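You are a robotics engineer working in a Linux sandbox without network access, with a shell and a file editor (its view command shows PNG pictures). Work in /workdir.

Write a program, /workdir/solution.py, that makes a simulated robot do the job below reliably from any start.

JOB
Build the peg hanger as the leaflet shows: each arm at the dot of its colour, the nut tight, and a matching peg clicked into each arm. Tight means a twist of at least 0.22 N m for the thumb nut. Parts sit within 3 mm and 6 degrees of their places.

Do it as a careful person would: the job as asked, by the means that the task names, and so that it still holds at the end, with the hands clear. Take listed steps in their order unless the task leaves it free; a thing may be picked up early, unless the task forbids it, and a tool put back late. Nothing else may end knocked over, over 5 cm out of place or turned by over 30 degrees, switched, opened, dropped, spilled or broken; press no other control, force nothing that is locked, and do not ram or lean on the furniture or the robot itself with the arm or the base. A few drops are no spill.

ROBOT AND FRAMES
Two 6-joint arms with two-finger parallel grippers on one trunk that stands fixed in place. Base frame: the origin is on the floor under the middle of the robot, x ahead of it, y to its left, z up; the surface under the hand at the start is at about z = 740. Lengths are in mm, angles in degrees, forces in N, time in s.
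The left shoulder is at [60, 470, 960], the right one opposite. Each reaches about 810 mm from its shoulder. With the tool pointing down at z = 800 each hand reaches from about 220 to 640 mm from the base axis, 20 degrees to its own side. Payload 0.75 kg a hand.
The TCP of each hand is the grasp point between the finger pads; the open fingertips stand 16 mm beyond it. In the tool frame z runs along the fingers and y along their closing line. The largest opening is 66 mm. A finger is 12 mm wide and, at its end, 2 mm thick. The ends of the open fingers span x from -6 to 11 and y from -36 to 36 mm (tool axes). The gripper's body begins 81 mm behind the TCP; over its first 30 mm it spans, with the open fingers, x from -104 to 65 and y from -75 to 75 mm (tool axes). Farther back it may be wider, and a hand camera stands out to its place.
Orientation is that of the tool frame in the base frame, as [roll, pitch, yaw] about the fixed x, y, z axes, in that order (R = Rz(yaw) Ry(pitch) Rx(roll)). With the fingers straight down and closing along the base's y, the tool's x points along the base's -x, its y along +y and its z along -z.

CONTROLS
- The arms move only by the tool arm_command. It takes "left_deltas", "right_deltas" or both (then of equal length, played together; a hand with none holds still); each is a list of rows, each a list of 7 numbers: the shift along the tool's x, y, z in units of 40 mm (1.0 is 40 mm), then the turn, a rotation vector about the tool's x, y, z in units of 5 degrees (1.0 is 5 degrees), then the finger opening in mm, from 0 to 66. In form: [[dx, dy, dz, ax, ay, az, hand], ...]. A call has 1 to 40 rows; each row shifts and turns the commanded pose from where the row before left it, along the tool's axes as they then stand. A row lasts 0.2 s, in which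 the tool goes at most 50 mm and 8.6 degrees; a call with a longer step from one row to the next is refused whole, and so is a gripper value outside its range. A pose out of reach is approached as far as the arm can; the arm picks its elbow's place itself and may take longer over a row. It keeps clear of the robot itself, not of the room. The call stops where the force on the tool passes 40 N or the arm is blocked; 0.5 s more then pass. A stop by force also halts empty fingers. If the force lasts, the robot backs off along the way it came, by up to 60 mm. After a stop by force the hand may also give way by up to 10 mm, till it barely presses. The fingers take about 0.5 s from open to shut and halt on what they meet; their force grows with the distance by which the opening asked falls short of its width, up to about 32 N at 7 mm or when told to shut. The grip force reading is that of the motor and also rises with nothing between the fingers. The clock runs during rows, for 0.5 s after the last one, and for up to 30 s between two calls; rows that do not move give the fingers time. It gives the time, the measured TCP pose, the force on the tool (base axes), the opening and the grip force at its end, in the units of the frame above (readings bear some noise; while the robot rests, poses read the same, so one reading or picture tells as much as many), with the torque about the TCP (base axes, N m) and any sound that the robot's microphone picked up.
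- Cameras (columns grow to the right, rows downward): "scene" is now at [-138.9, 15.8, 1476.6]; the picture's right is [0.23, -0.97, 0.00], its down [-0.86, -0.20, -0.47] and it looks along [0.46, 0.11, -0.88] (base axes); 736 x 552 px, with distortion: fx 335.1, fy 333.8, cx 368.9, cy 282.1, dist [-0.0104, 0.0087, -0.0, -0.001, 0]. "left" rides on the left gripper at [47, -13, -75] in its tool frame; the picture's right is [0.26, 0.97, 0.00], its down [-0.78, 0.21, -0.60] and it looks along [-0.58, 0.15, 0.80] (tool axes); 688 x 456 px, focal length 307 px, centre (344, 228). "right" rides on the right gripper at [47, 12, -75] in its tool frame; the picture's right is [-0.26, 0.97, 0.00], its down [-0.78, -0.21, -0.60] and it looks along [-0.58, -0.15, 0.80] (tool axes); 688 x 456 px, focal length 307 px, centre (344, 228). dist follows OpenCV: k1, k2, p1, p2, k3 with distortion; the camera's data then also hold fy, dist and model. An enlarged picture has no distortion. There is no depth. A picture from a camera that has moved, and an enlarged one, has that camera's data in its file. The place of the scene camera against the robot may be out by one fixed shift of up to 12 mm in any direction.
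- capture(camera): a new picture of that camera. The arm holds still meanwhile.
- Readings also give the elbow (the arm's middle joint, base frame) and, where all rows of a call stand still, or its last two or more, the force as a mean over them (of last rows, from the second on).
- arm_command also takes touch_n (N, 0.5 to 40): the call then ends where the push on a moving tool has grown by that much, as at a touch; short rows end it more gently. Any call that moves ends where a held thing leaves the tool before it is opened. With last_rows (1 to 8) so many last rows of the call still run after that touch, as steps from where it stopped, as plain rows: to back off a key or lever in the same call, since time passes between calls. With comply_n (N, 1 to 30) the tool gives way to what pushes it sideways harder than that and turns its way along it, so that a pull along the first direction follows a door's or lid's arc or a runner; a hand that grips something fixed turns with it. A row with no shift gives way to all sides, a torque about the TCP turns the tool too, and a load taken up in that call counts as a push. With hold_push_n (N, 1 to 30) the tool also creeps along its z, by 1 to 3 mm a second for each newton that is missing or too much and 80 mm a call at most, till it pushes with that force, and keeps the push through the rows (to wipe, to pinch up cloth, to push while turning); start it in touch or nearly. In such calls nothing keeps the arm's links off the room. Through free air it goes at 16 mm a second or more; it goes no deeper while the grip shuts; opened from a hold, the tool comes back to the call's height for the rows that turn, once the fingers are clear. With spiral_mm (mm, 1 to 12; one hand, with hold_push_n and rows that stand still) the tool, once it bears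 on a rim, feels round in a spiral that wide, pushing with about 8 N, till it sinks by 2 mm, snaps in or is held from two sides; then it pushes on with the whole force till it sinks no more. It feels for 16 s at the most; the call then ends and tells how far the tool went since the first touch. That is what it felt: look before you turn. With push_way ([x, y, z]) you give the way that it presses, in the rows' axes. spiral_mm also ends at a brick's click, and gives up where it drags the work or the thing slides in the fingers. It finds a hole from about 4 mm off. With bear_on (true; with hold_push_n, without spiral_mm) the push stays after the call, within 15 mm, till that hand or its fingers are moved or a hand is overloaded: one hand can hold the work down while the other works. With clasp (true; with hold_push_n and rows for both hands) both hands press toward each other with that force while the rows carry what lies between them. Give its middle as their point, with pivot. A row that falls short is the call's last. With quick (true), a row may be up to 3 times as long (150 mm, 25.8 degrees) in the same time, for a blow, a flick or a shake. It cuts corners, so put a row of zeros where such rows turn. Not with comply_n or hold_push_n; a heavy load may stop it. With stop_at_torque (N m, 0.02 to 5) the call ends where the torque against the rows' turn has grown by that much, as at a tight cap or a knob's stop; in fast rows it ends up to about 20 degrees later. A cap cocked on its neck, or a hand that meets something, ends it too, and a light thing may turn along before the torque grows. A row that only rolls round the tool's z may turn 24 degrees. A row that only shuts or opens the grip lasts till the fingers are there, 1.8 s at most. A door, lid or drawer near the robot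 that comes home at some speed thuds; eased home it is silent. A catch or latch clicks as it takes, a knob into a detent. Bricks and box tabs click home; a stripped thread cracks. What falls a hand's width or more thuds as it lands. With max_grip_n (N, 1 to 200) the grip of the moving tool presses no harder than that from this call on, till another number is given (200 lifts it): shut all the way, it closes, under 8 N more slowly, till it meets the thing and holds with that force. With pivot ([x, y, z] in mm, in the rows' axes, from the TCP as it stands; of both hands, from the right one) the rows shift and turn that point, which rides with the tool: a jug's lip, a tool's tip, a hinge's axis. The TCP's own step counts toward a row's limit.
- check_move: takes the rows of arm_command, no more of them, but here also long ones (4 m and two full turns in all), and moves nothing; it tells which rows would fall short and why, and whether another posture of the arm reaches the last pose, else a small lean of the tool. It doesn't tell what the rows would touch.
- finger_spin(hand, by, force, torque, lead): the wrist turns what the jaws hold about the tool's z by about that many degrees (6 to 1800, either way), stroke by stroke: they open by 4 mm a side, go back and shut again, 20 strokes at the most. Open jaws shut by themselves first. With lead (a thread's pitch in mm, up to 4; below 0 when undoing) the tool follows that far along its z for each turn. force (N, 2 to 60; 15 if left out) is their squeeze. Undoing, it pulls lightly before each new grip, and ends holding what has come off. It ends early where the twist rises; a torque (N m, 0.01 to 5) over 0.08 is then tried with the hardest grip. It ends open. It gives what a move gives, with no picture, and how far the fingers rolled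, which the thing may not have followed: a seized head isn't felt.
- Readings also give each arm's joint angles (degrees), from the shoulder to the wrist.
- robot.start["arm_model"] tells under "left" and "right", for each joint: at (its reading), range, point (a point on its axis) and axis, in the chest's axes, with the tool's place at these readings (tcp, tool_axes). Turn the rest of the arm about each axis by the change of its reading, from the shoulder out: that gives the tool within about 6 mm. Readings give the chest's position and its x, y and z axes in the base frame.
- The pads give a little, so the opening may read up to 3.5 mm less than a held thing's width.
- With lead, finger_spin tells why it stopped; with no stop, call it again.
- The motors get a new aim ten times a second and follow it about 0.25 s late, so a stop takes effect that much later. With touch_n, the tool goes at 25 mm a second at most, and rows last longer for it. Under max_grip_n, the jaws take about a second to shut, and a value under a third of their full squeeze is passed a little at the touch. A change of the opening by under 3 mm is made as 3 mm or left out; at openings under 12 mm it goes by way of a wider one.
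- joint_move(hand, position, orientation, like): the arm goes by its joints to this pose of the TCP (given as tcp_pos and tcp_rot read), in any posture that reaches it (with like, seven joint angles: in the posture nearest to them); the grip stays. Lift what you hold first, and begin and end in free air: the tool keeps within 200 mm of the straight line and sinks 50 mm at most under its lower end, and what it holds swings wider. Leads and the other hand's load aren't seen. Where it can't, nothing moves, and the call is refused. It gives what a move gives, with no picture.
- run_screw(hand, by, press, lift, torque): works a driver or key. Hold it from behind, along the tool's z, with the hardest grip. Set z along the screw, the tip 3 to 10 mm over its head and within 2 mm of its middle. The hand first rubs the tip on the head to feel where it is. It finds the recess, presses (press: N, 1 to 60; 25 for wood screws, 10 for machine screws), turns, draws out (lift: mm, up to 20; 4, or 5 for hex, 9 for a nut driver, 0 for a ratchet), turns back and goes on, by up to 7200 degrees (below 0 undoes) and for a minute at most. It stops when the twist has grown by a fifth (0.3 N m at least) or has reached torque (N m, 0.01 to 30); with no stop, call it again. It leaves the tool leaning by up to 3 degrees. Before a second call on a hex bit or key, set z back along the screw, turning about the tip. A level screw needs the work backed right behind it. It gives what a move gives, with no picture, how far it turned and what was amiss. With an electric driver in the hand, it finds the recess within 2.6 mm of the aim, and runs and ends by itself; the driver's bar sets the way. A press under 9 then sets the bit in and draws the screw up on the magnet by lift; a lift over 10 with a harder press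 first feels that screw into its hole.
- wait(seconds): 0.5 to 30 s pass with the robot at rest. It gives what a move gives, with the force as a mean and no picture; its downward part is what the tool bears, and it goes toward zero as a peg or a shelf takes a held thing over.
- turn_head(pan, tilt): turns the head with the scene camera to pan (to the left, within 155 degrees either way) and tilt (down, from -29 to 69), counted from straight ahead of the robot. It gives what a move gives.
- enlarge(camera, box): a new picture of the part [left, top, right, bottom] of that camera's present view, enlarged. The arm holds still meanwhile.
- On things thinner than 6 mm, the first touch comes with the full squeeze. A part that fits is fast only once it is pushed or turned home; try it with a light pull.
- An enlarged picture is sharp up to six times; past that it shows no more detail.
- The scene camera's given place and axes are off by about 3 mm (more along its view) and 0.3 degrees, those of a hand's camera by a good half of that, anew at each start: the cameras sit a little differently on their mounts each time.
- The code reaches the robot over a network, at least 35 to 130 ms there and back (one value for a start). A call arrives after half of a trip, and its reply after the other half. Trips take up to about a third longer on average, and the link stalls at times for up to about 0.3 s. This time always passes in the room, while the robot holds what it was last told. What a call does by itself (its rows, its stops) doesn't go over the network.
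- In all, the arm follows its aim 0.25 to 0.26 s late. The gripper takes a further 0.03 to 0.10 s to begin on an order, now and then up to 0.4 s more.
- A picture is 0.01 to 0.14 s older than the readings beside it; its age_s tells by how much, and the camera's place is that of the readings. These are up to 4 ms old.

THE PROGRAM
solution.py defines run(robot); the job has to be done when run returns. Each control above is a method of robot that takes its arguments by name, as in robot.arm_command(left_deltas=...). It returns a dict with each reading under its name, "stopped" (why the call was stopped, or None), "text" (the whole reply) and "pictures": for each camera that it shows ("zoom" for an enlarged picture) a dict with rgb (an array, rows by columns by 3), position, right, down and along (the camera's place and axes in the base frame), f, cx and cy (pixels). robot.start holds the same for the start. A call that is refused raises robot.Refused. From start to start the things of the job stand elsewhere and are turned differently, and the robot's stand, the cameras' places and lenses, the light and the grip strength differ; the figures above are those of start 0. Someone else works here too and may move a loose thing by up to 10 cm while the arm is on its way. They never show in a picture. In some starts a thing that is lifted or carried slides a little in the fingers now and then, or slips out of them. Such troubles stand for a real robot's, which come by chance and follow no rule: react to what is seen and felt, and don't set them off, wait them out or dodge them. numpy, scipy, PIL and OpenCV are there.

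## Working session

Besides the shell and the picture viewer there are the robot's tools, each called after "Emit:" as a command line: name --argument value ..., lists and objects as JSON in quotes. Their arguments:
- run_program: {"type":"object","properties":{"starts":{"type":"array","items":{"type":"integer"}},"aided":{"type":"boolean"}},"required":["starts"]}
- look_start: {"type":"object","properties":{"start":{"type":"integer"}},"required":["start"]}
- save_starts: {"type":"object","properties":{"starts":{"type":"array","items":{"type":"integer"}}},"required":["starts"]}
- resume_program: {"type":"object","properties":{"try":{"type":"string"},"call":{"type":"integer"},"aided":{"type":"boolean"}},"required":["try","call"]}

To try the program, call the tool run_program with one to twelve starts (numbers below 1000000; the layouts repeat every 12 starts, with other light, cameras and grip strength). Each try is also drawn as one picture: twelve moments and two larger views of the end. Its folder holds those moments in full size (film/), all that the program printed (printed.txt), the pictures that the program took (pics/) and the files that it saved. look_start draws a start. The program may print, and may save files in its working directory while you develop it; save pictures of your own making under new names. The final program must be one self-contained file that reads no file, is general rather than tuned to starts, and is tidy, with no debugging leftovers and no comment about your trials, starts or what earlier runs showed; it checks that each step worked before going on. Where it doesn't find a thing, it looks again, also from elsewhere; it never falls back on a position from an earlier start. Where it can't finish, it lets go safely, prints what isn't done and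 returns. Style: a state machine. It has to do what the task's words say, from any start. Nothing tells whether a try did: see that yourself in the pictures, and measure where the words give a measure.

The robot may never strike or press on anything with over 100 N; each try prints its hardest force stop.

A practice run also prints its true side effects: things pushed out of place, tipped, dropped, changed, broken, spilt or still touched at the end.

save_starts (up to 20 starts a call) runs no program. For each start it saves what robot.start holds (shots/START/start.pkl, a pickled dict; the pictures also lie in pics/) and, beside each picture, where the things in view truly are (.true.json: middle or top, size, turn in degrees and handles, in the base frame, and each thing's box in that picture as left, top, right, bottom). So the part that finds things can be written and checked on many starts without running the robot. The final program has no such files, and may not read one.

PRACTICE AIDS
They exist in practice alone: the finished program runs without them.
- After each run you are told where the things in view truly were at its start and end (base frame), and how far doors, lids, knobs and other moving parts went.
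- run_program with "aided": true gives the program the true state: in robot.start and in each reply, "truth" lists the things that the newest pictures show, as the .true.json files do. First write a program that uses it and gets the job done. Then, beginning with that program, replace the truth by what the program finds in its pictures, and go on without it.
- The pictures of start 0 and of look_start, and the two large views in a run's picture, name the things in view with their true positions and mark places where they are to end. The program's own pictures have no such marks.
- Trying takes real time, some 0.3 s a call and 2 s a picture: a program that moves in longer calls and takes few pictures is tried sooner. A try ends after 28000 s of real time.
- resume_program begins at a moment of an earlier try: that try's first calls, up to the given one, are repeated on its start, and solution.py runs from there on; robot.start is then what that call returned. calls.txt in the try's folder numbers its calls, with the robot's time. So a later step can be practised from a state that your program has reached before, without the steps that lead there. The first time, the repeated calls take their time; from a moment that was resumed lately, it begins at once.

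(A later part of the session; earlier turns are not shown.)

Emit:
run_program --starts '[0,3]'

```text
start 0: the program ran to its end; ended at 190 s after 133 calls; force stops 0; side effects: none; picture: runs/012_start0/film.png
truly, at the start (base frame, mm): hanger arm middle [618.0, 296.0, 749.0], turned 5.0 degrees; hanger arm middle [444.0, 181.0, 749.0], turned 179.0 degrees; hanger arm middle [438.0, 443.0, 749.0], turned 150.0 degrees; hanger arm middle [603.0, 351.0, 749.0], turned -8.0 degrees; hanger arm middle [482.0, 236.0, 749.0], turned 18.0 degrees; hanger arm middle [600.0, 480.0, 749.0], turned 94.0 degrees; hanger arm middle [655.0, 192.0, 749.0], turned -72.0 degrees; hanger arm middle [460.0, 314.0, 749.0], turned -4.0 degrees; clamping disc middle [316.0, -251.0, 744.0], turned -135.0 degrees; swivel peg middle [579.0, -193.0, 785.0], turned -82.0 degrees; swivel peg middle [641.0, -233.0, 785.0], turned -82.0 degrees; swivel peg middle [566.0, -98.0, 785.0], turned -82.0 degrees; swivel peg middle [628.0, -138.0, 785.0], turned -82.0 degrees; swivel peg middle [622.0, -90.0, 785.0], turned -82.0 degrees; swivel peg middle [573.0, -145.0, 785.0], turned -82.0 degrees; swivel peg middle [635.0, -186.0, 785.0], turned -82.0 degrees
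truly, at the end (base frame, mm): hanger arm middle [519.0, -25.0, 828.0], turned -91.0 degrees; hanger arm middle [444.0, 181.0, 749.0], turned 179.0 degrees; hanger arm middle [445.0, 49.0, 828.0], turned -179.0 degrees; hanger arm middle [603.0, 351.0, 749.0], turned -8.0 degrees; hanger arm middle [521.0, 125.0, 828.0], turned 90.0 degrees; hanger arm middle [572.0, -5.0, 828.0], turned -47.0 degrees; hanger arm middle [595.0, 51.0, 828.0], turned 3.0 degrees; hanger arm middle [460.0, 314.0, 749.0], turned -4.0 degrees; clamping disc middle [316.0, -251.0, 744.0], turned -135.0 degrees; swivel peg middle [579.0, -193.0, 785.0], turned -82.0 degrees; swivel peg middle [641.0, -233.0, 785.0], turned -82.0 degrees; swivel peg middle [566.0, -98.0, 785.0], turned -82.0 degrees; swivel peg middle [628.0, -138.0, 785.0], turned -82.0 degrees; swivel peg middle [622.0, -90.0, 785.0], turned -82.0 degrees; swivel peg middle [573.0, -145.0, 785.0], turned -82.0 degrees; swivel peg middle [635.0, -186.0, 785.0], turned -82.0 degrees
7
[118 168s]    nudge [-0.81 -0.15 -0.01 -0.03  0.09  0.11] dq [ 0.    0.57 -1.29 -0.32  0.97 -0.88] way [ 1  1 -1 -1  1 -1] bias [ 0.2   0.44 -3.43 -2.31  4.35 -2.62] Fz 3.2
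[119 169s]    fingers 0 8.7 [ 0.4   0.01 -0.52  0.08  0.09  0.  ]
[119 169s] == fit
[120 175s]    follow 25 [-1.96  3.14  2.99 -2.57 -1.04  0.66] bias [ 0.16  2.54 -5.6  -1.61  5.5   0.72]
[121 175s]    fit left yellow 0.75 83 [ 0.72  0.42 -1.13  0.25 -1.08  0.17] sd [0.08 0.04 0.1  0.25 0.11 0.08]
[122 177s]    follow 3 [-1.45  1.87  1.58 -2.82 -1.29  0.61] bias [ 0.23  2.37 -5.74 -2.08  6.15  0.89]
[123 177s]    nudge [-0.05  2.38  1.25 -0.27 -0.33  0.57] dq [ 0.18  1.75 -4.01 -2.5   4.62  1.58] way [ 1  1 -1 -1  1  1] bias [ 0.26  2.75 -6.26 -1.46  6.3   0.04] Fz 0.2
[124 178s]    nudge [-0.24  0.28  1.49  0.17  0.05 -0.27] dq [ 0.07  0.77 -1.72  0.6   1.56 -1.07] way [ 1  1 -1  1  1 -1] bias [ 0.29  2.76 -5.89 -1.68  5.66  0.5 ] Fz 0.7
[125 179s]    nudge [ 0.36 -0.25 -0.6   0.32 -0.09  0.23] dq [ 0.14  0.56 -0.19 -0.91 -0.41  1.09] way [ 1  1 -1 -1 -1  1] bias [ 0.17  2.6  -5.71 -0.87  5.66 -0.26] Fz 1.7
[126 180s]    nudge! [ 2.45 -1.9   4.43 -0.55 -0.43 -0.35] dq [-0.23  0.1  -0.05  1.5  -0.83 -1.61] way [-1  1 -1  1 -1 -1] bias [ 0.17  2.6  -5.71 -0.87  5.66 -0.26] Fz 1.9
[127 181s]    nudge! [ 1.06 -0.82  4.56 -0.01  0.34 -0.38] dq [-0.03  0.43 -0.55  0.1   1.06 -0.01] way [ 1  1 -1 -1  1  1] bias [ 0.17  2.6  -5.71 -0.87  5.66 -0.26] Fz 3.3
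[128 182s]    press [3, 6] None [-3.01  2.34 -8.43  0.68  0.91 -0.51] [ 0.5 -0.8  4.2] None []
[129 183s]    nudge! [ 1.01 -1.16  2.51 -0.55 -0.09 -0.44] dq [-0.15  0.34 -0.02  1.18 -0.68 -1.25] way [ 0  1  1  1 -1 -1] bias [ 0.17  2.6  -5.71 -0.87  5.66 -0.26] Fz 5.2
[130 184s]    nudge! [ 0.94 -0.79  1.75 -0.14 -0.23 -0.41] dq [-0.05  0.23 -0.23  0.44 -0.21 -0.76] way [ 0  1  1  1 -1 -1] bias [ 0.17  2.6  -5.71 -0.87  5.66 -0.26] Fz 5.0
[131 186s]    fingers 22.0 21.9 [ 0.24 -0.71  0.05 -0.26 -0.16 -0.08]
[132 190s]    follow 18 [ -6.13   5.59 -26.69  -2.48  -0.69   0.69] bias [ 4.73  0.27 -5.65 -5.34  5.73  6.13]
[132 190s] == check
[133 190s]    fit scene yellow 0.95 132 [ 1.99  1.69 -3.13  1.57 -2.49 -3.49] sd [0.56 1.2  1.63 1.05 1.2  0.86]
[133 190s]    fit scene yellow 0.92 137 [ 1.93  0.32 -7.22  1.04 -1.   -2.53] sd [0.55 0.79 1.05 1.04 0.52 0.39]
[133 190s]    fit scene yellow 0.16 30 [ 1.36  0.77 -2.43 -1.15  1.73 -3.07] sd [0.55 0.66 0.81 1.08 0.29 0.15]
Setback: the yellow arm is not home
[133 190s] == recover
real time 353

start 3: the program ran to its end; ended at 97 s after 64 calls; force stops 0; side effects: none; picture: runs/012_start3/film.png
truly, at the start (base frame, mm): hanger arm middle [583.0, 184.0, 749.0], turned -2.0 degrees; hanger arm middle [361.0, 14.0, 749.0], turned 28.0 degrees; hanger arm middle [269.0, 269.0, 749.0], turned -166.0 degrees; hanger arm middle [495.0, 293.0, 749.0], turned -5.0 degrees; hanger arm middle [459.0, 234.0, 749.0], turned 1.0 degrees; hanger arm middle [742.0, 320.0, 749.0], turned -141.0 degrees; hanger arm middle [522.0, 95.0, 749.0], turned -24.0 degrees; hanger arm middle [366.0, 127.0, 749.0], turned 8.0 degrees; clamping disc middle [371.0, -255.0, 744.0], turned 102.0 degrees; swivel peg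 middle [536.0, -281.0, 785.0], turned -89.0 degrees; swivel peg middle [593.0, -328.0, 785.0], turned -89.0 degrees; swivel peg middle [534.0, -185.0, 785.0], turned -89.0 degrees; swivel peg middle [591.0, -232.0, 785.0], turned -89.0 degrees; swivel peg middle [590.0, -184.0, 785.0], turned -89.0 degrees; swivel peg middle [535.0, -233.0, 785.0], turned -89.0 degrees; swivel peg middle [592.0, -280.0, 785.0], turned -89.0 degrees
truly, at the end (base frame, mm): hanger arm middle [583.0, 184.0, 749.0], turned -2.0 degrees; hanger arm middle [361.0, 14.0, 749.0], turned 28.0 degrees; hanger arm middle [595.0, -54.0, 828.0], turned -2.0 degrees; hanger arm middle [495.0, 293.0, 749.0], turned -5.0 degrees; hanger arm middle [459.0, 234.0, 749.0], turned 1.0 degrees; hanger arm middle [742.0, 320.0, 749.0], turned -141.0 degrees; hanger arm middle [522.0, 95.0, 749.0], turned -24.0 degrees; hanger arm middle [366.0, 127.0, 749.0], turned 8.0 degrees; clamping disc middle [371.0, -255.0, 744.0], turned 102.0 degrees; swivel peg middle [536.0, -281.0, 785.0], turned -89.0 degrees; swivel peg middle [593.0, -328.0, 785.0], turned -89.0 degrees; swivel peg middle [534.0, -185.0, 785.0], turned -89.0 degrees; swivel peg middle [591.0, -232.0, 785.0], turned -89.0 degrees; swivel peg middle [590.0, -184.0, 785.0], turned -89.0 degrees; swivel peg middle [535.0, -233.0, 785.0], turned -89.0 degrees; swivel peg middle [592.0, -280.0, 785.0], turned -89.0 degrees
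 1.3   0.49  0.14  0.06] bias [ 0.    0.51 -0.68 -0.34  0.45 -0.14]
[50 82s]    fit right green 0.68 57 [ 1.35 -1.95 -1.28 -0.21 -0.12  0.68] sd [0.16 0.06 0.13 0.29 0.1  0.08]
[51 83s]    follow 2 [-1.09 -0.26  1.97  0.26  0.38  0.11] bias [ 0.09  0.49 -0.41 -0.64  0.    0.4 ]
[52 84s]    nudge [ 0.64  1.33  0.27  0.2  -0.19 -0.14] dq [ 0.15  0.95 -0.71 -0.89 -0.19  0.9 ] way [ 1  1 -1 -1 -1  1] bias [ 0.01  0.24  0.06 -0.48 -0.08  0.11] Fz 1.6
[53 84s]    nudge [ 0.41  0.68  0.12 -0.24 -0.09  0.27] dq [-0.01 -0.    0.    0.06  0.1  -0.63] way [ 1  1 -1  1  1 -1] bias [ 0.01  0.24  0.06 -0.47  0.2   0.42] Fz 1.9
[54 85s]    nudge [-0.84 -1.66 -1.34 -0.67  0.41 -0.46] dq [-0.    0.36 -0.11 -0.01  0.73  0.41] way [-1  1 -1  1  1  1] bias [-0.03  0.09  0.17 -0.33 -0.43  0.32] Fz 0.6
[55 86s]    nudge [ 0.5  -0.01 -0.97 -0.14  0.23 -0.16] dq [-0.09  0.04 -0.09  0.2  -0.63 -0.11] way [-1  1 -1  1 -1 -1] bias [ 0.05  0.05  0.07 -0.39 -0.14  0.27] Fz 1.8
[56 87s]    nudge [ 0.16  0.94  0.73 -0.26  0.14 -0.21] dq [ 0.14  0.1  -0.49 -0.05  0.47 -0.08] way [ 1  1 -1 -1  1 -1] bias [-0.01 -0.05  0.37 -0.37 -0.26  0.24] Fz 1.4
[57 88s]    nudge [ 0.17  0.53  0.45 -0.45  0.23 -0.01] dq [-0.03  0.03 -0.03  0.1   0.04 -0.37] way [-1  1 -1  1  1 -1] bias [-0.05 -0.04  0.4  -0.27 -0.15  0.39] Fz 1.0
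[58 88s]    nudge! [ 0.04  0.42  3.22 -0.15  0.37 -0.5 ] dq [-0.03  0.13  0.03  0.05 -0.01  0.59] way [-1  1 -1  1 -1  1] bias [-0.05 -0.04  0.4  -0.27 -0.15  0.39] Fz 2.1
[59 89s]    nudge! [ 0.89  1.05  4.24  0.16  0.31 -0.46] dq [-0.07  0.21 -0.    0.03 -0.46  0.19] way [-1  1 -1 -1 -1  1] bias [-0.05 -0.04  0.4  -0.27 -0.15  0.39] Fz 2.4
[60 90s]    press [3, 6] None [-0.35 -3.6  -6.42  0.72  1.24 -1.11] [17.2 12.3  6.2] None []
[61 91s]    nudge! [ 0.23 -0.53  1.75 -0.08 -0.06 -0.05] dq [-0.02  0.36  0.31 -0.39 -0.51  0.51] way [ 0  1  1 -1 -1  1] bias [-0.05 -0.04  0.4  -0.27 -0.15  0.39] Fz 4.2
[62 93s]    fingers 22.0 21.7 [ 0.71 -0.03 -0.06  0.03 -0.31 -0.08]
[63 97s]    follow 17 [ 2.07  1.83 -1.61 -0.1   0.39  0.17] bias [-0.65 -0.79  0.26  0.36  0.16 -0.61]
[63 97s] == check
[64 97s]    fit scene green 0.67 111 [ 0.05 -2.71  0.37 -1.74  0.14 -1.6 ] sd [0.79 0.18 0.85 0.59 0.28 0.16]
[64 97s]    fit scene green 0.29 57 [-0.99 -2.82  7.07 -3.99  5.39 -0.6 ] sd [0.82 0.19 2.1  0.74 1.3  0.23]
[64 97s]    fit scene green 0.54 99 [-0.06 -1.77 -1.99 -0.95  0.1  -1.93] sd [0.84 0.2  3.86 0.72 2.41 0.13]
Setback: the green arm is not home
[64 97s] == recover
real time 162
```

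```bash
cd /workdir && cut -c1-190 runs/012_start0/printed.txt | tail -n +24 | head -120
```

```text
[27 45s]    follow 14 [-0.76 -0.2  -2.64 -0.16  0.51  0.18] bias [-0.02 -0.3  -0.19  0.09 -0.01  0.16]
[29 45s] == choose
[29 45s] == take green arm 0 L(3,12 az-71 t44 b52) L(3,12 az0 t43 b52)
[30 53s]    follow 13 [-2.47  2.3  -1.22  0.35  0.39 -0.07] bias [ 0.    0.26 -0.15  0.43 -0.11 -0.13]
[31 53s]    fit left green 0.79 131 [ 6.96  0.3  -2.58  0.06  0.15 -0.27] sd [0.41 0.09 0.32 0.31 0.12 0.06]
[32 54s]    follow 4 [-0.94  0.81  1.81  0.24 -0.08 -0.16] bias [ 0.    0.45 -0.43  0.28 -0.01  0.04]
[33 55s]    nudge [-0.22  0.04 -0.81  0.26  0.09  0.02] dq [ 0.09  1.21 -0.68  0.27 -0.4  -0.21] way [ 1  1 -1  1 -1 -1] bias [-0.06  0.39 -0.36  0.59  0.05 -0.22] Fz 4.1
[34 56s]    nudge [ 0.82  0.09  0.1  -0.25 -0.11  0.07] dq [-0.15  0.59 -0.25  0.94 -0.09 -0.91] way [-1  1 -1  1 -1 -1] bias [ 0.03  0.27 -0.25  0.17  0.03  0.11] Fz 4.1
[35 57s]    fingers 0 15.9 [ 1.28  0.1   0.21 -0.05 -0.34  0.12]
[35 57s] == fit
[36 62s]    follow 20 [-0.32  2.17  0.15 -0.1   0.22 -0.05] bias [ 0.05  0.45 -0.73 -0.19  0.37  0.09]
[37 62s]    fit left green 0.63 62 [ 1.1   0.19  0.13  0.76  0.32 -0.8 ] sd [0.28 0.05 0.15 0.33 0.08 0.06]
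[38 63s]    follow 2 [-1.55  0.3  -0.54 -0.08  0.14 -0.3 ] bias [-0.01  0.36 -0.74 -0.01  0.48 -0.04]
[39 64s]    nudge [-1.12  1.37 -1.17  0.09  0.29 -0.28] dq [-0.11  0.32  0.06 -0.08 -0.17  0.08] way [-1  1  1 -1 -1  1] bias [ 0.05  0.4  -0.79 -0.58  0.21  0.63] Fz 2.1
[40 65s]    nudge [-0.1   0.38 -0.82 -0.27 -0.25 -0.21] dq [ 0.05  0.04  0.14 -0.8  -0.39  0.98] way [ 1  1  1 -1 -1  1] bias [ 0.04  0.37 -0.93 -0.4   0.27  0.38] Fz 3.3
[41 66s]    nudge [-0.55  0.07  0.12 -0.12 -0.22 -0.31] dq [ 0.06  0.17 -0.01 -0.1  -0.02  0.02] way [ 1  1  1 -1 -1  1] bias [-0.02  0.39 -0.92 -0.44  0.11  0.53] Fz 3.0
[42 66s]    nudge [ 0.17 -0.65  0.17 -0.59 -0.51 -0.18] dq [-0.01 -0.    0.15 -0.44 -0.39  0.8 ] way [-1  1  1 -1 -1  1] bias [-0.06  0.42 -1.07 -0.04  0.36 -0.12] Fz 2.9
[43 67s]    nudge [ 0.08 -0.43 -0.22 -0.42 -0.47 -0.31] dq [-0.01  0.02  0.03  0.   -0.   -0.2 ] way [-1  1  1  1  1 -1] bias [-0.07  0.42 -1.1   0.04  0.5  -0.26] Fz 0.6
[44 68s]    nudge! [ 0.29  0.36  1.73 -0.3  -0.34 -0.22] dq [-0.06  0.25 -0.03 -0.01 -0.02  0.07] way [-1  1  1 -1 -1  1] bias [-0.07  0.42 -1.1   0.04  0.5  -0.26] Fz 3.7
[45 69s]    nudge! [-0.02  1.08  0.41 -0.27 -0.2   0.06] dq [-0.    0.39  0.05 -0.18 -0.05  0.53] way [ 1  1  1 -1 -1  1] bias [-0.07  0.42 -1.1   0.04  0.5  -0.26] Fz 2.4
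[46 70s]    fingers 26.0 25.8 [ 0.12  0.02 -0.36 -0.12 -0.1   0.17]
[47 74s]    follow 16 [ 0.11 -0.68 -2.41  0.13  0.44 -0.38] bias [-0.18 -0.43 -0.09  0.04  0.1   0.21]
[47 74s] == check
[48 74s]    fit scene green 0.87 115 [ 0.02 -0.37 -0.76  0.39 -0.13  2.65] sd [0.79 0.15 0.89 0.49 0.3  0.12]
[48 74s]    fit scene green 0.87 116 [-0.2  -0.38 -6.5   0.4  -0.08  2.65] sd [0.79 0.15 0.91 0.48 0.33 0.12]
[48 74s]    fit scene green 0.51 95 [-0.22 -0.3  -3.83  2.02  1.06  2.66] sd [0.83 0.29 3.91 1.02 2.37 0.14]
[48 74s] == choose
[48 74s] == take red arm -90 L(38,7 az4 t49 b89) L(38,7 az-89 t49 b44)
[49 78s]    follow 13 [-2.56  0.36  0.23 -0.14  0.45 -0.11] bias [ 0.    0.43 -0.48 -0.47  0.42  0.43]
[50 78s]    fit left red 0.98 167 [ 2.81  0.47 -2.17  0.05 -0.02  0.29] sd [0.3  0.07 0.25 0.29 0.11 0.06]
[51 80s]    follow 4 [-3.1  -1.81 -0.11 -0.07  0.57 -0.28] bias [-0.05  0.36 -0.39 -0.85  0.44  0.8 ]
[52 81s]    nudge [ 0.15 -0.97  0.16 -0.08  0.14  0.21] dq [-0.07  1.3  -0.9  -1.11  0.64  1.48] way [-1  1 -1 -1  1  1] bias [-0.16  0.31 -0.26 -1.02  0.38  0.7 ] Fz 5.1
[53 82s]    nudge [ 1.93 -0.59  0.41  0.04 -0.18  0.12] dq [-0.1   0.79 -0.4  -1.48  0.31  1.3 ] way [-1  1 -1 -1  1  1] bias [-0.18  0.09  0.14 -0.91  0.2   0.57] Fz 4.4
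[54 83s]    nudge [ 0.17 -0.45 -0.47  0.19  0.17  0.52] dq [ 0.21 -0.02  0.04  1.5   0.19 -1.1 ] way [ 1  1 -1  1  1 -1] bias [-0.1   0.11  0.1  -0.42  0.45  0.02] Fz 3.2
[55 84s]    fingers 0 8.7 [-0.02  0.14  0.    0.03 -0.03  0.08]
[55 84s] == fit
[56 90s]    follow 25 [-0.23 -0.05  0.19  0.33 -0.33 -0.2 ] bias [ 0.    0.07  0.08  0.53 -0.   -0.1 ]
[57 90s]    fit left red 0.59 32 [-0.87  0.78  0.18  1.32  0.84 -0.2 ] sd [0.16 0.05 0.09 0.24 1.   0.51]
[58 91s]    follow 2 [-0.63  0.74 -0.56  0.69 -0.17  0.04] bias [-0.15  0.23  0.    0.94  0.   -0.6 ]
[59 92s]    nudge [ 0.85 -1.65  1.63 -0.54 -0.41  0.02] dq [-0.11  0.46 -0.11  1.78 -0.38 -1.61] way [-1  1 -1  1 -1 -1] bias [-0.17  0.29 -0.06  0.2   0.35  0.18] Fz 2.8
[60 93s]    nudge [-0.02  0.9  -2.01  0.24  0.3  -0.09] dq [-0.12  0.34 -0.3  -0.88  0.66  0.93] way [-1  1 -1 -1  1  1] bias [-0.1  -0.    0.23  0.49  0.02 -0.15] Fz 1.5
[61 94s]    nudge [0.33 0.11 0.13 0.38 0.03 0.14] dq [ 0.15 -0.01  0.03 -0.23 -0.45  0.16] way [ 1  1 -1 -1 -1  1] bias [-0.1   0.01  0.2   0.52  0.15 -0.27] Fz 1.5
[62 94s]    nudge! [ 1.25 -1.14  4.93 -0.32 -0.55 -0.36] dq [-0.08  0.16 -0.07  0.95 -0.04 -1.47] way [-1  1 -1  1 -1 -1] bias [-0.1   0.01  0.2   0.52  0.15 -0.27] Fz 3.5
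[63 95s]    nudge! [ 1.5  -1.08  6.4  -0.42 -0.5  -0.19] dq [-0.03  0.12  0.12  0.28 -0.22 -0.21] way [-1  1 -1 -1 -1  1] bias [-0.1   0.01  0.2   0.52  0.15 -0.27] Fz 3.6
[64 96s]    press [3, 6] None [-3.    2.88 -7.74  1.6  -0.51 -0.85] [  9.4 -11.4   6.1] None []
[65 98s]    fingers 22.0 21.9 [-0.39 -0.23  0.39 -0.03 -0.1  -0.23]
[66 102s]    follow 17 [ -7.23   3.89 -29.27  -2.77  -0.31   0.08] bias [ 4.8   0.07 -5.95 -6.05  5.49  7.13]
[66 102s] == check
[67 102s]    fit scene red 0.9 124 [-0.46  1.06 -1.41  2.36  0.27 -0.73] sd [0.22 1.19 1.32 1.6  1.12 1.  ]
[67 102s]    fit scene red 0.92 125 [-0.49  0.91 -7.2   2.58  0.21 -0.8 ] sd [0.22 1.17 1.31 1.57 1.1  0.98]
[67 102s]    fit scene red 0.09 19 [-0.11 -0.57 -9.71 -1.   -5.6  -0.39] sd [0.18 1.22 1.09 2.85 0.97 0.83]
[67 102s] == choose
[67 102s] == take red arm 90 L(52,7 az-162 t20 b56) L(52,7 az-89 t19 b54)
[68 109s]    follow 24 [ -3.47  -0.67 -11.24  -2.5   -1.29   0.63] bias [ 0.4   1.25 -4.78 -1.85  5.33  2.05]
[69 109s]    fit left red 0.86 130 [-1.15 -0.97 -2.06 -1.94  0.13  0.22] sd [0.37 0.1  0.33 0.45 0.25 0.09]
[70 110s]    follow 3 [ -0.3   -3.15 -10.4   -2.49  -1.52   0.58] bias [ 0.24  0.34 -2.48 -1.99  4.58  2.14]
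[71 111s]    nudge [-1.85  1.25 -1.04  0.06  0.05  0.73] dq [ 0.28  0.63 -1.99 -1.98  3.28  2.39] way [ 1  1 -1 -1  1  1] bias [ 0.31  0.46 -3.06 -2.14  4.82  1.69] Fz 2.1
[72 112s]    nudge [-0.95  0.14  0.91  0.21 -0.03  0.06] dq [ 0.2   0.55 -0.71 -0.31  0.23 -0.28] way [ 1  1 -1 -1  1 -1] bias [ 0.21  0.68 -3.29 -1.98  4.79  1.46] Fz 2.8
[73 113s]    nudge [-0.07 -0.46 -0.74 -0.28  0.2  -0.31] dq [-0.15  0.52 -0.59  0.38  0.28 -0.7 ] way [-1  1 -1  1  1 -1] bias [ 0.26  0.41 -3.   -2.21  4.54  1.92] Fz 2.3
[74 114s]    fingers 0 9.0 [ 0.24 -0.12  0.01 -0.03 -0.02  0.02]
[74 114s] == fit
[75 118s]    follow 16 [-3.11  2.35 -5.55 -2.39 -1.35  0.8 ] bias [ 0.37  2.2  -5.89 -2.62  5.58  2.56]
[76 118s]    fit left red 0.81 97 [ 0.02 -0.24  0.01  0.04 -0.04 -0.19] sd [0.08 0.13 0.19 0.25 0.13 0.08]
[77 119s]    follow 2 [-2.7   1.33 -4.95 -2.57 -1.29  0.7 ] bias [ 0.53  1.95 -5.4  -2.93  5.31  2.78]
[78 120s]    nudge [ 0.26  1.56  0.28  0.09 -0.83  0.73] dq [ 0.65  1.22 -3.46 -3.29  3.24  3.12] way [ 1  1 -1 -1  1  1] bias [ 0.36  2.48 -6.21 -2.35  6.08  2.13] Fz 0.1
[79 120s]    nudge [-0.64  1.44 -0.89 -0.03  0.15 -0.06] dq [-0.27  0.88 -1.37  0.6   1.61 -0.79] way [-1  1 -1  1  1 -1] bias [ 0.52  2.45 -6.32 -2.51  5.88  2.41] Fz -1.4
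[80 121s]    nudge [ 0.35 -0.39  0.23 -0.13 -0.05 -0.08] dq [ 0.12  0.33 -0.3   0.02 -0.28  0.  ] way [ 1  1 -1 -1 -1  1] bias [ 0.54  2.39 -6.22 -2.63  5.9   2.57] Fz 0.7
[81 122s]    nudge [ 0.37 -0.27 -0.06  0.07  0.03 -0.05] dq [ 0.04  0.11 -0.23 -0.21  0.25  0.23] way [ 1  1 -1 -1  1  1] bias [ 0.52  2.27 -5.98 -2.56  5.78  2.51] Fz -0.1
[82 123s]    nudge [ 0.22  0.08  0.05  0.17  0.08 -0.15] dq [-0.01  0.02 -0.11 -0.09  0.2  -0.01] way [ 1  1 -1 -1  1  1] bias [ 0.52  2.27 -5.87 -2.45  5.71  2.52] Fz 0.7
[83 124s]    nudge! [ 0.78 -0.84  2.47  0.12  0.09 -0.13] dq [ 0.04  0.34 -0.2   0.07 -0.17 -0.02] way [ 1  1 -1  1 -1 -1] bias [ 0.52  2.27 -5.87 -2.45  5.71  2.52] Fz 2.2
[84 125s]    nudge! [ 2.01 -1.29  4.87 -0.12 -0.11 -0.27] dq [-0.08  0.19 -0.13  0.21 -0.25 -0.39] way [-1  1 -1  1 -1 -1] bias [ 0.52  2.27 -5.87 -2.45  5.71  2.52] Fz 2.0
[85 126s]    press [3, 6] None [ -3.24   4.04 -10.34   2.6    0.03  -0.7 ] [ 2.8 -6.1  4.8] None []
[86 127s]    nudge! [ 0.69 -0.99 -0.63 -0.04  0.05  0.23] dq [ 0.05  0.51 -0.11  0.08 -0.43  0.14] way [ 0  1  1  1 -1 -1] bias [ 0.52  2.27 -5.87 -2.45  5.71  2.52] Fz 4.2
[87 128s]    fingers 22.0 21.9 [ 0.17 -0.09 -0.1  -0.05 -0.05  0.04]
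[88 132s]    follow 15 [ -7.35   3.31 -28.69  -2.65  -0.53   0.3 ] bias [ 4.35  0.32 -6.03 -5.54  5.88  6.22]
[88 132s] == check
[89 132s]    fit scene red 0.95 138 [ 0.84 -0.53  0.05 -3.47 -0.11 -0.09] sd [0.22 1.12 1.27 1.43 0.95 0.83]
[89 132s]    fit scene red 0.96 158 [ 0.78 -0.53 -5.94 -2.99 -0.48  0.36] sd [0.21 1.15 1.27 1.56 1.   0.87]
[89 132s]    fit scene red 0.13 29 [ 0.04 -0.54 -0.23  3.33  4.38  1.46] sd [0.19 1.09 0.94 2.28 0.53 0.5 ]
[89 132s] == choose
[89 132s] == take green arm -180 L(52,7 az-29 t9 b110) L(52,7 az0 t9 b48)
[90 135s]    follow 7 [ -5.46  -2.43 -23.57  -2.67  -0.85   0.51] bias [ 1.05 -2.75 -2.64 -7.45  5.59  7.33]
[91 135s]    fit left green 0.94 176 [ 0.45  0.01 -1.43 -0.49 -0.1   0.03] sd [0.11 0.1  0.21 0.3  0.18 0.08]
[92 136s]    follow 3 [ -4.65  -3.96 -15.63  -2.78  -0.97   1.05] bias [ 0.78 -1.89 -1.32 -8.82  4.24  7.92]
[93 137s]    nudge [-3.62  3.84 -6.72  0.54 -0.59  0.23] dq [ 0.67 -0.42 -0.61 -8.89  0.77  7.62] way [ 1 -1 -1 -1  1  1] bias [ 0.52 -2.56 -2.26 -6.72  6.08  5.76] Fz -5.3
[94 138s]    nudge [-0.65  1.08  0.06  0.26 -0.34  0.05] dq [ 0.26 -0.04 -0.91  0.22  1.22  0.  ] way [ 1 -1 -1  1  1 -1] bias [ 0.59 -2.53 -2.38 -6.34  6.17  5.51] Fz -6.1
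[95 139s]    nudge [ 0.79 -1.03  0.98 -0.24 -0.65 -0.18] dq [ 0.02 -0.06 -0.08  1.29 -0.08 -1.31] way [ 1 -1 -1  1 -1 -1] bias [ 0.65 -2.46 -2.36 -7.25  6.21  6.57] Fz -4.3
[96 140s]    nudge [-0.14  1.39  1.45  0.37 -0.37  0.32] dq [ 0.02 -0.13  0.   -1.76  0.28  2.05] way [ 1 -1 -1 -1  1  1] bias [ 0.65 -2.34 -2.36 -6.3   6.1   5.44] Fz -5.5
[97 140s]    nudge [ 1.74 -0.07  2.53  0.05 -0.64 -0.07] dq [ 0.01 -0.03 -0.23  0.87  0.06 -1.12] way [ 1 -1 -1  1 -1 -1] bias [ 0.79 -2.3  -2.13 -6.91  6.01  6.25] Fz -5.2
[98 142s]    fingers 0 8.7 [ 0.45  0.23  0.16  0.06 -0.07  0.21]
[98 142s] == fit
[99 146s]    follow 17 [-0.69  2.47 -2.18 -2.72 -0.99  0.7 ] bias [ 0.32  2.72 -5.69 -0.67  5.59 -0.85]
[100 146s]    fit left green 0.86 93 [ 0.12  0.26 -3.69 -0.16 -2.26 -0.15] sd [0.11 0.1  0.2  0.33 0.16 0.09]
[101 147s]    follow 2 [-1.72  0.11 -5.96 -2.51 -0.89  0.69] bias [ 0.18  1.81 -4.77 -0.46  5.31 -1.34]
[102 148s]    nudge [-1.9   0.76  4.64 -0.71 -0.48 -0.17] dq [ 0.23  0.53 -2.53 -0.49  3.51 -1.12] way [ 1  1 -1 -1  1 -1] bias [ 0.12  2.87 -5.93 -0.5   5.9  -1.37] Fz -0.4
[103 149s]    nudge [ 0.61  0.21 -0.4   0.11 -0.16 -0.03] dq [-0.04  1.56 -2.   -0.21  1.29 -0.07] way [-1  1 -1 -1  1 -1] bias [ 0.11  2.64 -5.61 -0.3   5.66 -1.4 ] Fz -0.7
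[104 150s]    nudge [ 0.6  -0.76  0.97 -0.24  0.14  0.06] dq [-0.11  0.17 -0.18  0.49 -0.09 -0.14] way [-1  1 -1  1 -1 -1] bias [ 0.21  2.66 -5.43 -0.59  5.68 -1.25] Fz 1.0
[105 150s]    nudge [ 0.89 -0.77  1.49  0.05 -0.28  0.06] dq [ 0.18  0.02 -0.01 -0.57  0.    0.34] way [ 1  1 -1 -1  1  1] bias [ 0.12  2.74 -5.43 -0.27  5.9  -1.47] Fz 0.7
[106 151s]    nudge [-0.28 -0.41  0.73  0.12  0.05  0.04] dq [-0.02  0.01  0.03  0.25  0.21 -0.14] way [-1  1 -1  1  1 -1] bias [ 0.05  2.82 -5.45 -0.22  5.9  -1.52] Fz 1.8
[107 152s]    nudge [-0.93  0.16  0.01  0.13  0.44  0.  ] dq [-0.11  0.03 -0.03  0.35  0.21 -0.28] way [-1  1 -1  1  1 -1] bias [ 0.1   2.86 -5.45 -0.52  5.68 -1.31] Fz -0.2
[108 153s]    nudge! [-0.53  1.45 -1.69  0.65  0.49  0.15] dq [ 0.01  0.66 -0.02 -0.35 -0.16  0.29] way [ 1  1 -1 -1 -1  1] bias [ 0.1   2.86 -5.45 -0.52  5.68 -1.31] Fz 0.0
[109 154s]    nudge! [ 0.19 -1.1  -0.03  0.21  0.16  0.17] dq [ 0.1   0.2  -0.01 -0.04 -0.71  0.26] way [ 1  1 -1  1 -1  1] bias [ 0.1   2.86 -5.45 -0.52  5.68 -1.31] Fz 2.3
[110 155s]    nudge! [ 0.41 -0.5   0.74  0.3   0.28  0.13] dq [ 0.    1.1  -0.53 -0.   -0.14  0.16] way [ 1  1 -1 -1 -1  1] bias [ 0.1   2.86 -5.45 -0.52  5.68 -1.31] Fz 3.4
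[111 156s]    fingers 22.0 21.9 [-0.27 -0.17  0.02 -0.02  0.08  0.02]
[112 160s]    follow 15 [ -5.71   1.69 -26.21  -2.76  -0.48   0.43] bias [ 3.77  0.1  -5.4  -5.23  5.49  5.3 ]
[112 160s] == check
[113 160s]    fit scene green 0.96 152 [-0.19  1.23  1.04 -0.39  0.43  0.24] sd [0.77 0.16 0.83 0.49 0.21 0.12]
[113 160s]    fit scene green 0.96 152 [ 0.08  1.26 -4.67 -0.41  0.39  0.24] sd [0.77 0.16 0.83 0.49 0.21 0.12]
[113 160s]    fit scene green 0.53 99 [-0.59  1.84  0.12 -1.82  4.56  0.03] sd [0.79 0.15 1.1  0.52 0.71 0.14]
[113 160s] == choose
[113 160s] == take yellow arm -45 L(52,7 az94 t39 b42) L(52,7 az-44 t39 b42)
[114 165s]    follow 16 [ -6.52  -2.03 -21.86  -3.03  -0.71   0.69] bias [ 0.38  0.59 -3.71 -2.26  4.66 -2.31]
[115 165s]    fit left yellow 1.0 155 [ 0.95  0.71 -1.36  0.12  0.15  0.02] sd [0.16 0.06 0.19 0.31 0.11 0.06]
[116 166s]    follow 4 [ -1.83  -3.77 -13.24  -2.79  -1.46   0.47] bias [ 0.2   0.64 -2.78 -1.82  3.86 -1.77]
[117 167s]    nudge [-2.54 -1.12 -5.76 -0.53 -0.39  0.41] dq [ 0.36  1.22 -1.73 -1.57  2.32 -0.31] way [ 1  1 -1 -1  1 -1] bias [ 0.2   0.49 -3.51 -2.2   4.61 -2.66] Fz 3.7
[118 168s]    nudge [-0.81 -0.15 -0.01 -0.03  0.09  0.11] dq [ 0.    0.57 -1.29 -0.32  0.97 -0.88] way [ 1  1 -1 -1  1 -1] bias [ 0.2   0.44 -3.43 -2.31  4.35 -2.62] Fz 3.2
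[119 169s]    fingers 0 8.7 [ 0.4   0.01 -0.52  0.08  0.09  0.  ]
[119 169s] == fit
[120 175s]    follow 25 [-1.96  3.14  2.99 -2.57 -1.04  0.66] bias [ 0.16  2.54 -5.6  -1.61  5.5   0.72]
[121 175s]    fit left yellow 0.75 83 [ 0.72  0.42 -1.13  0.25 -1.08  0.17] sd [0.08 0.04 0.1  0.25 0.11 0.08]
```

```bash
cd /workdir && cut -c1-190 runs/012_start3/printed.txt | head -60
```

```text
[0 0s] == calibrate
[5 5s]    fit scene None 0.97 111 [-4.29  0.31  4.47  0.13 -0.05  0.06] sd [2.72 0.21 2.82 0.43 0.42 0.31]
[6 9s]    follow 11 [-1.77  1.17  0.61  0.13  0.06  0.09] bias [-0.11  0.33 -0.36  0.   -0.13 -0.26]
[7 9s]    fit left None 0.98 112 [ 2.55 -1.91 -2.65  1.27 -0.79 -1.24] sd [0.68 0.62 0.81 0.34 0.34 0.29]
[8 11s]    follow 5 [-1.17  1.69  0.42  0.11  0.16 -0.14] bias [ 0.04  0.42 -0.61 -0.17  0.13  0.21]
[9 11s]    fit left None 0.99 114 [-1.92  1.03  1.28 -0.57 -0.03 -0.43] sd [0.48 0.16 0.27 0.16 0.17 0.21]
[10 14s]    follow 9 [-0.54  1.18 -3.16  0.29  0.37 -0.16] bias [ 0.12 -0.15 -0.16 -0.56 -0.    0.65]
[11 14s]    fit left None 0.98 112 [-0.37  0.76  0.33  0.04  0.02 -0.05] sd [0.31 0.37 0.31 0.19 0.19 0.2 ]
[12 18s]    follow 13 [ 0.3   1.03  1.1   0.16 -0.32 -0.39] bias [ 0.1   0.   -0.1  -0.01  0.    0.6 ]
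[13 18s]    fit left None 0.99 113 [ 0.11  0.05 -0.05 -0.08 -0.23  0.07] sd [0.31 0.25 0.34 0.22 0.22 0.18]
[14 21s]    follow 9 [-0.22  0.76  0.31  0.27 -0.14 -0.08] bias [-0.02  0.14 -0.09  0.42 -0.06 -0.16]
[15 21s]    fit left None 1.0 113 [-0.1   0.03 -0.15  0.06 -0.19  0.13] sd [0.17 0.45 0.28 0.18 0.17 0.21]
[16 25s]    follow 13 [ 2.07 -0.79 -5.51  0.11  0.65 -0.36] bias [-0.21 -1.15 -0.21  0.05  0.74  0.15]
[17 27s]    follow 9 [-2.08 -0.65 -0.9  -0.06  0.07  0.  ] bias [-0.14  0.25 -0.49  0.    0.14 -0.19]
[18 27s]    fit right None 0.98 114 [ 1.77  1.35 -1.83 -1.59  0.59  1.74] sd [0.72 0.5  0.78 0.32 0.32 0.26]
[19 30s]    follow 7 [-0.69 -1.16 -0.31 -0.13 -0.13 -0.06] bias [ 0.    0.21 -0.41  0.01  0.26  0.14]
[20 30s]    fit right None 1.0 114 [-0.34 -0.69  0.27  0.07  0.08  0.2 ] sd [0.23 0.46 0.27 0.17 0.16 0.21]
[21 33s]    follow 10 [-1.11 -0.85 -2.17 -0.29  0.19 -0.01] bias [-0.05 -0.05 -0.21  0.33  0.01 -0.29]
[22 33s]    fit right None 1.0 114 [-0.46 -0.26  0.37  0.11  0.03  0.07] sd [0.34 0.21 0.33 0.21 0.21 0.18]
[23 37s]    follow 13 [-1.29  0.83 -1.07 -0.06  0.02  0.35] bias [-0.11  0.    0.   -0.02  0.    0.19]
[24 37s]    fit right None 0.99 112 [-0.06 -0.15  0.14  0.16 -0.03  0.18] sd [0.34 0.32 0.31 0.19 0.19 0.2 ]
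[25 40s]    follow 10 [-1.54 -0.78 -0.83 -0.02  0.12  0.29] bias [ 0.    0.24 -0.54  0.    0.37  0.08]
[26 40s]    fit right None 0.99 114 [-0.29  0.23  0.11  0.15  0.1   0.18] sd [0.46 0.09 0.27 0.17 0.17 0.2 ]
[27 44s]    follow 12 [ 0.79  1.42 -1.57 -0.23  0.59  0.24] bias [-0.63 -0.65  0.25  0.45 -0.17 -0.52]
[29 44s] == choose
[29 44s] == take green arm 0 L(52,7 az-30 t0 b122) L(52,7 az-80 t0 b92) R(38,7 az100 t40 b63) R(38,7 az0 t39 b36)
[30 51s]    follow 9 [ 0.91  0.79 -0.62 -0.1   0.1   0.04] bias [ 0.19 -0.13  0.01 -0.08  0.11  0.33]
[31 51s]    fit left green 1.0 155 [-0.93 -0.11 -2.24 -0.86  0.27 -0.25] sd [0.21 0.08 0.32 0.31 0.39 0.08]
[32 53s]    follow 4 [ 0.71  1.04  0.02 -0.1  -0.16  0.01] bias [0.07 0.1  0.   0.   0.28 0.07]
[33 54s]    nudge [-0.35  0.53 -0.26 -0.02 -0.05  0.15] dq [ 0.21  1.22  0.01 -0.02 -1.09  0.38] way [ 1  1  1  1 -1  1] bias [ 0.07  0.06  0.    0.06  0.2  -0.14] Fz 4.5
[34 54s]    nudge [-0.62 -0.46 -0.13 -0.32 -0.03 -0.37] dq [ 0.01  0.73  0.06  0.43 -0.99 -0.88] way [ 1  1  1  1 -1 -1] bias [ 0.07  0.06  0.   -0.38  0.31  0.63] Fz 4.3
[35 55s]    fingers 0 8.8 [-0.   -0.05 -0.21 -0.02  0.02  0.04]
[35 55s] == set_down
[36 60s]    follow 19 [ 0.22  3.07 -1.56  0.23  0.16 -0.03] bias [ 0.11 -0.02 -0.39  0.    0.12  0.14]
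[37 60s]    fit left green 0.72 92 [ 1.89 -0.61 -0.24 -3.71 -0.9  -0.22] sd [0.11 0.13 0.25 0.35 0.22 0.1 ]
[38 61s]    follow 3 [ 0.56  0.28  0.71 -0.1  -0.46 -0.  ] bias [-0.08  0.26 -0.31  0.42  0.42 -0.36]
[39 62s]    nudge! [ 0.1   0.14  1.33 -0.16  0.06 -0.04] dq [-0.17  0.98 -0.19  0.7  -0.49 -0.74] way [-1  1 -1  1 -1 -1] bias [-0.08  0.26 -0.31  0.42  0.42 -0.36] Fz 5.4
[40 64s]    fingers 22.0 22.0 [-0.11 -0.2   0.01 -0.04  0.04  0.08]
[41 67s]    follow 15 [-0.13 -0.86 -3.97  0.32  0.67 -0.67] bias [-0.33 -0.61 -0.22  0.18  0.17  0.34]
[41 67s] == take green arm 0 R(38,7 az100 t40 b63) R(38,7 az0 t39 b36)
[42 72s]    follow 18 [-0.4  -3.38 -1.1  -0.63  0.1  -0.2 ] bias [ 0.    0.31 -0.03  0.78 -0.01 -0.8 ]
[43 72s]    fit right green 0.73 128 [ 3.97 -0.22 -1.93 -0.23  0.14  0.41] sd [0.31 0.11 0.36 0.36 0.15 0.07]
[44 73s]    follow 4 [-0.54 -0.96  2.15  0.03 -0.15  0.07] bias [ 0.    0.48 -0.52 -0.03  0.12  0.18]
[45 74s]    nudge [ 0.41 -0.3  -0.72 -0.06 -0.1  -0.03] dq [-0.03  1.28 -0.68  0.62 -0.35 -0.68] way [ 0  1 -1  1 -1 -1] bias [ 0.    0.42 -0.54 -0.1   0.21  0.34] Fz 5.2
[46 75s]    nudge [ 0.89  1.05  0.39  0.05 -0.23 -0.07] dq [ 0.06  0.54 -0.41  0.27 -0.27 -0.31] way [ 1  1 -1  1 -1 -1] bias [-0.03  0.34 -0.31  0.05  0.38  0.23] Fz 4.1
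[47 75s]    nudge [ 0.3   0.21 -0.19 -0.25  0.01  0.  ] dq [-0.03  0.04 -0.08 -0.45  0.36  0.51] way [-1  1 -1 -1  1  1] bias [-0.08  0.3  -0.23  0.36  0.49 -0.12] Fz 2.0
[48 76s]    fingers 0 8.8 [ 0.47 -0.27  0.32  0.13  0.18  0.1 ]
[48 76s] == fit
[49 82s]    follow 20 [-1.19  0.59  1.3   0.49  0.14  0.06] bias [ 0.    0.51 -0.68 -0.34  0.45 -0.14]
[50 82s]    fit right green 0.68 57 [ 1.35 -1.95 -1.28 -0.21 -0.12  0.68] sd [0.16 0.06 0.13 0.29 0.1  0.08]
[51 83s]    follow 2 [-1.09 -0.26  1.97  0.26  0.38  0.11] bias [ 0.09  0.49 -0.41 -0.64  0.    0.4 ]
[52 84s]    nudge [ 0.64  1.33  0.27  0.2  -0.19 -0.14] dq [ 0.15  0.95 -0.71 -0.89 -0.19  0.9 ] way [ 1  1 -1 -1 -1  1] bias [ 0.01  0.24  0.06 -0.48 -0.08  0.11] Fz 1.6
[53 84s]    nudge [ 0.41  0.68  0.12 -0.24 -0.09  0.27] dq [-0.01 -0.    0.    0.06  0.1  -0.63] way [ 1  1 -1  1  1 -1] bias [ 0.01  0.24  0.06 -0.47  0.2   0.42] Fz 1.9
[54 85s]    nudge [-0.84 -1.66 -1.34 -0.67  0.41 -0.46] dq [-0.    0.36 -0.11 -0.01  0.73  0.41] way [-1  1 -1  1  1  1] bias [-0.03  0.09  0.17 -0.33 -0.43  0.32] Fz 0.6
[55 86s]    nudge [ 0.5  -0.01 -0.97 -0.14  0.23 -0.16] dq [-0.09  0.04 -0.09  0.2  -0.63 -0.11] way [-1  1 -1  1 -1 -1] bias [ 0.05  0.05  0.07 -0.39 -0.14  0.27] Fz 1.8
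[56 87s]    nudge [ 0.16  0.94  0.73 -0.26  0.14 -0.21] dq [ 0.14  0.1  -0.49 -0.05  0.47 -0.08] way [ 1  1 -1 -1  1 -1] bias [-0.01 -0.05  0.37 -0.37 -0.26  0.24] Fz 1.4
[57 88s]    nudge [ 0.17  0.53  0.45 -0.45  0.23 -0.01] dq [-0.03  0.03 -0.03  0.1   0.04 -0.37] way [-1  1 -1  1  1 -1] bias [-0.05 -0.04  0.4  -0.27 -0.15  0.39] Fz 1.0
[58 88s]    nudge! [ 0.04  0.42  3.22 -0.15  0.37 -0.5 ] dq [-0.03  0.13  0.03  0.05 -0.01  0.59] way [-1  1 -1  1 -1  1] bias [-0.05 -0.04  0.4  -0.27 -0.15  0.39] Fz 2.1
[59 89s]    nudge! [ 0.89  1.05  4.24  0.16  0.31 -0.46] dq [-0.07  0.21 -0.    0.03 -0.46  0.19] way [-1  1 -1 -1 -1  1] bias [-0.05 -0.04  0.4  -0.27 -0.15  0.39] Fz 2.4
[60 90s]    press [3, 6] None [-0.35 -3.6  -6.42  0.72  1.24 -1.11] [17.2 12.3  6.2] None []
```

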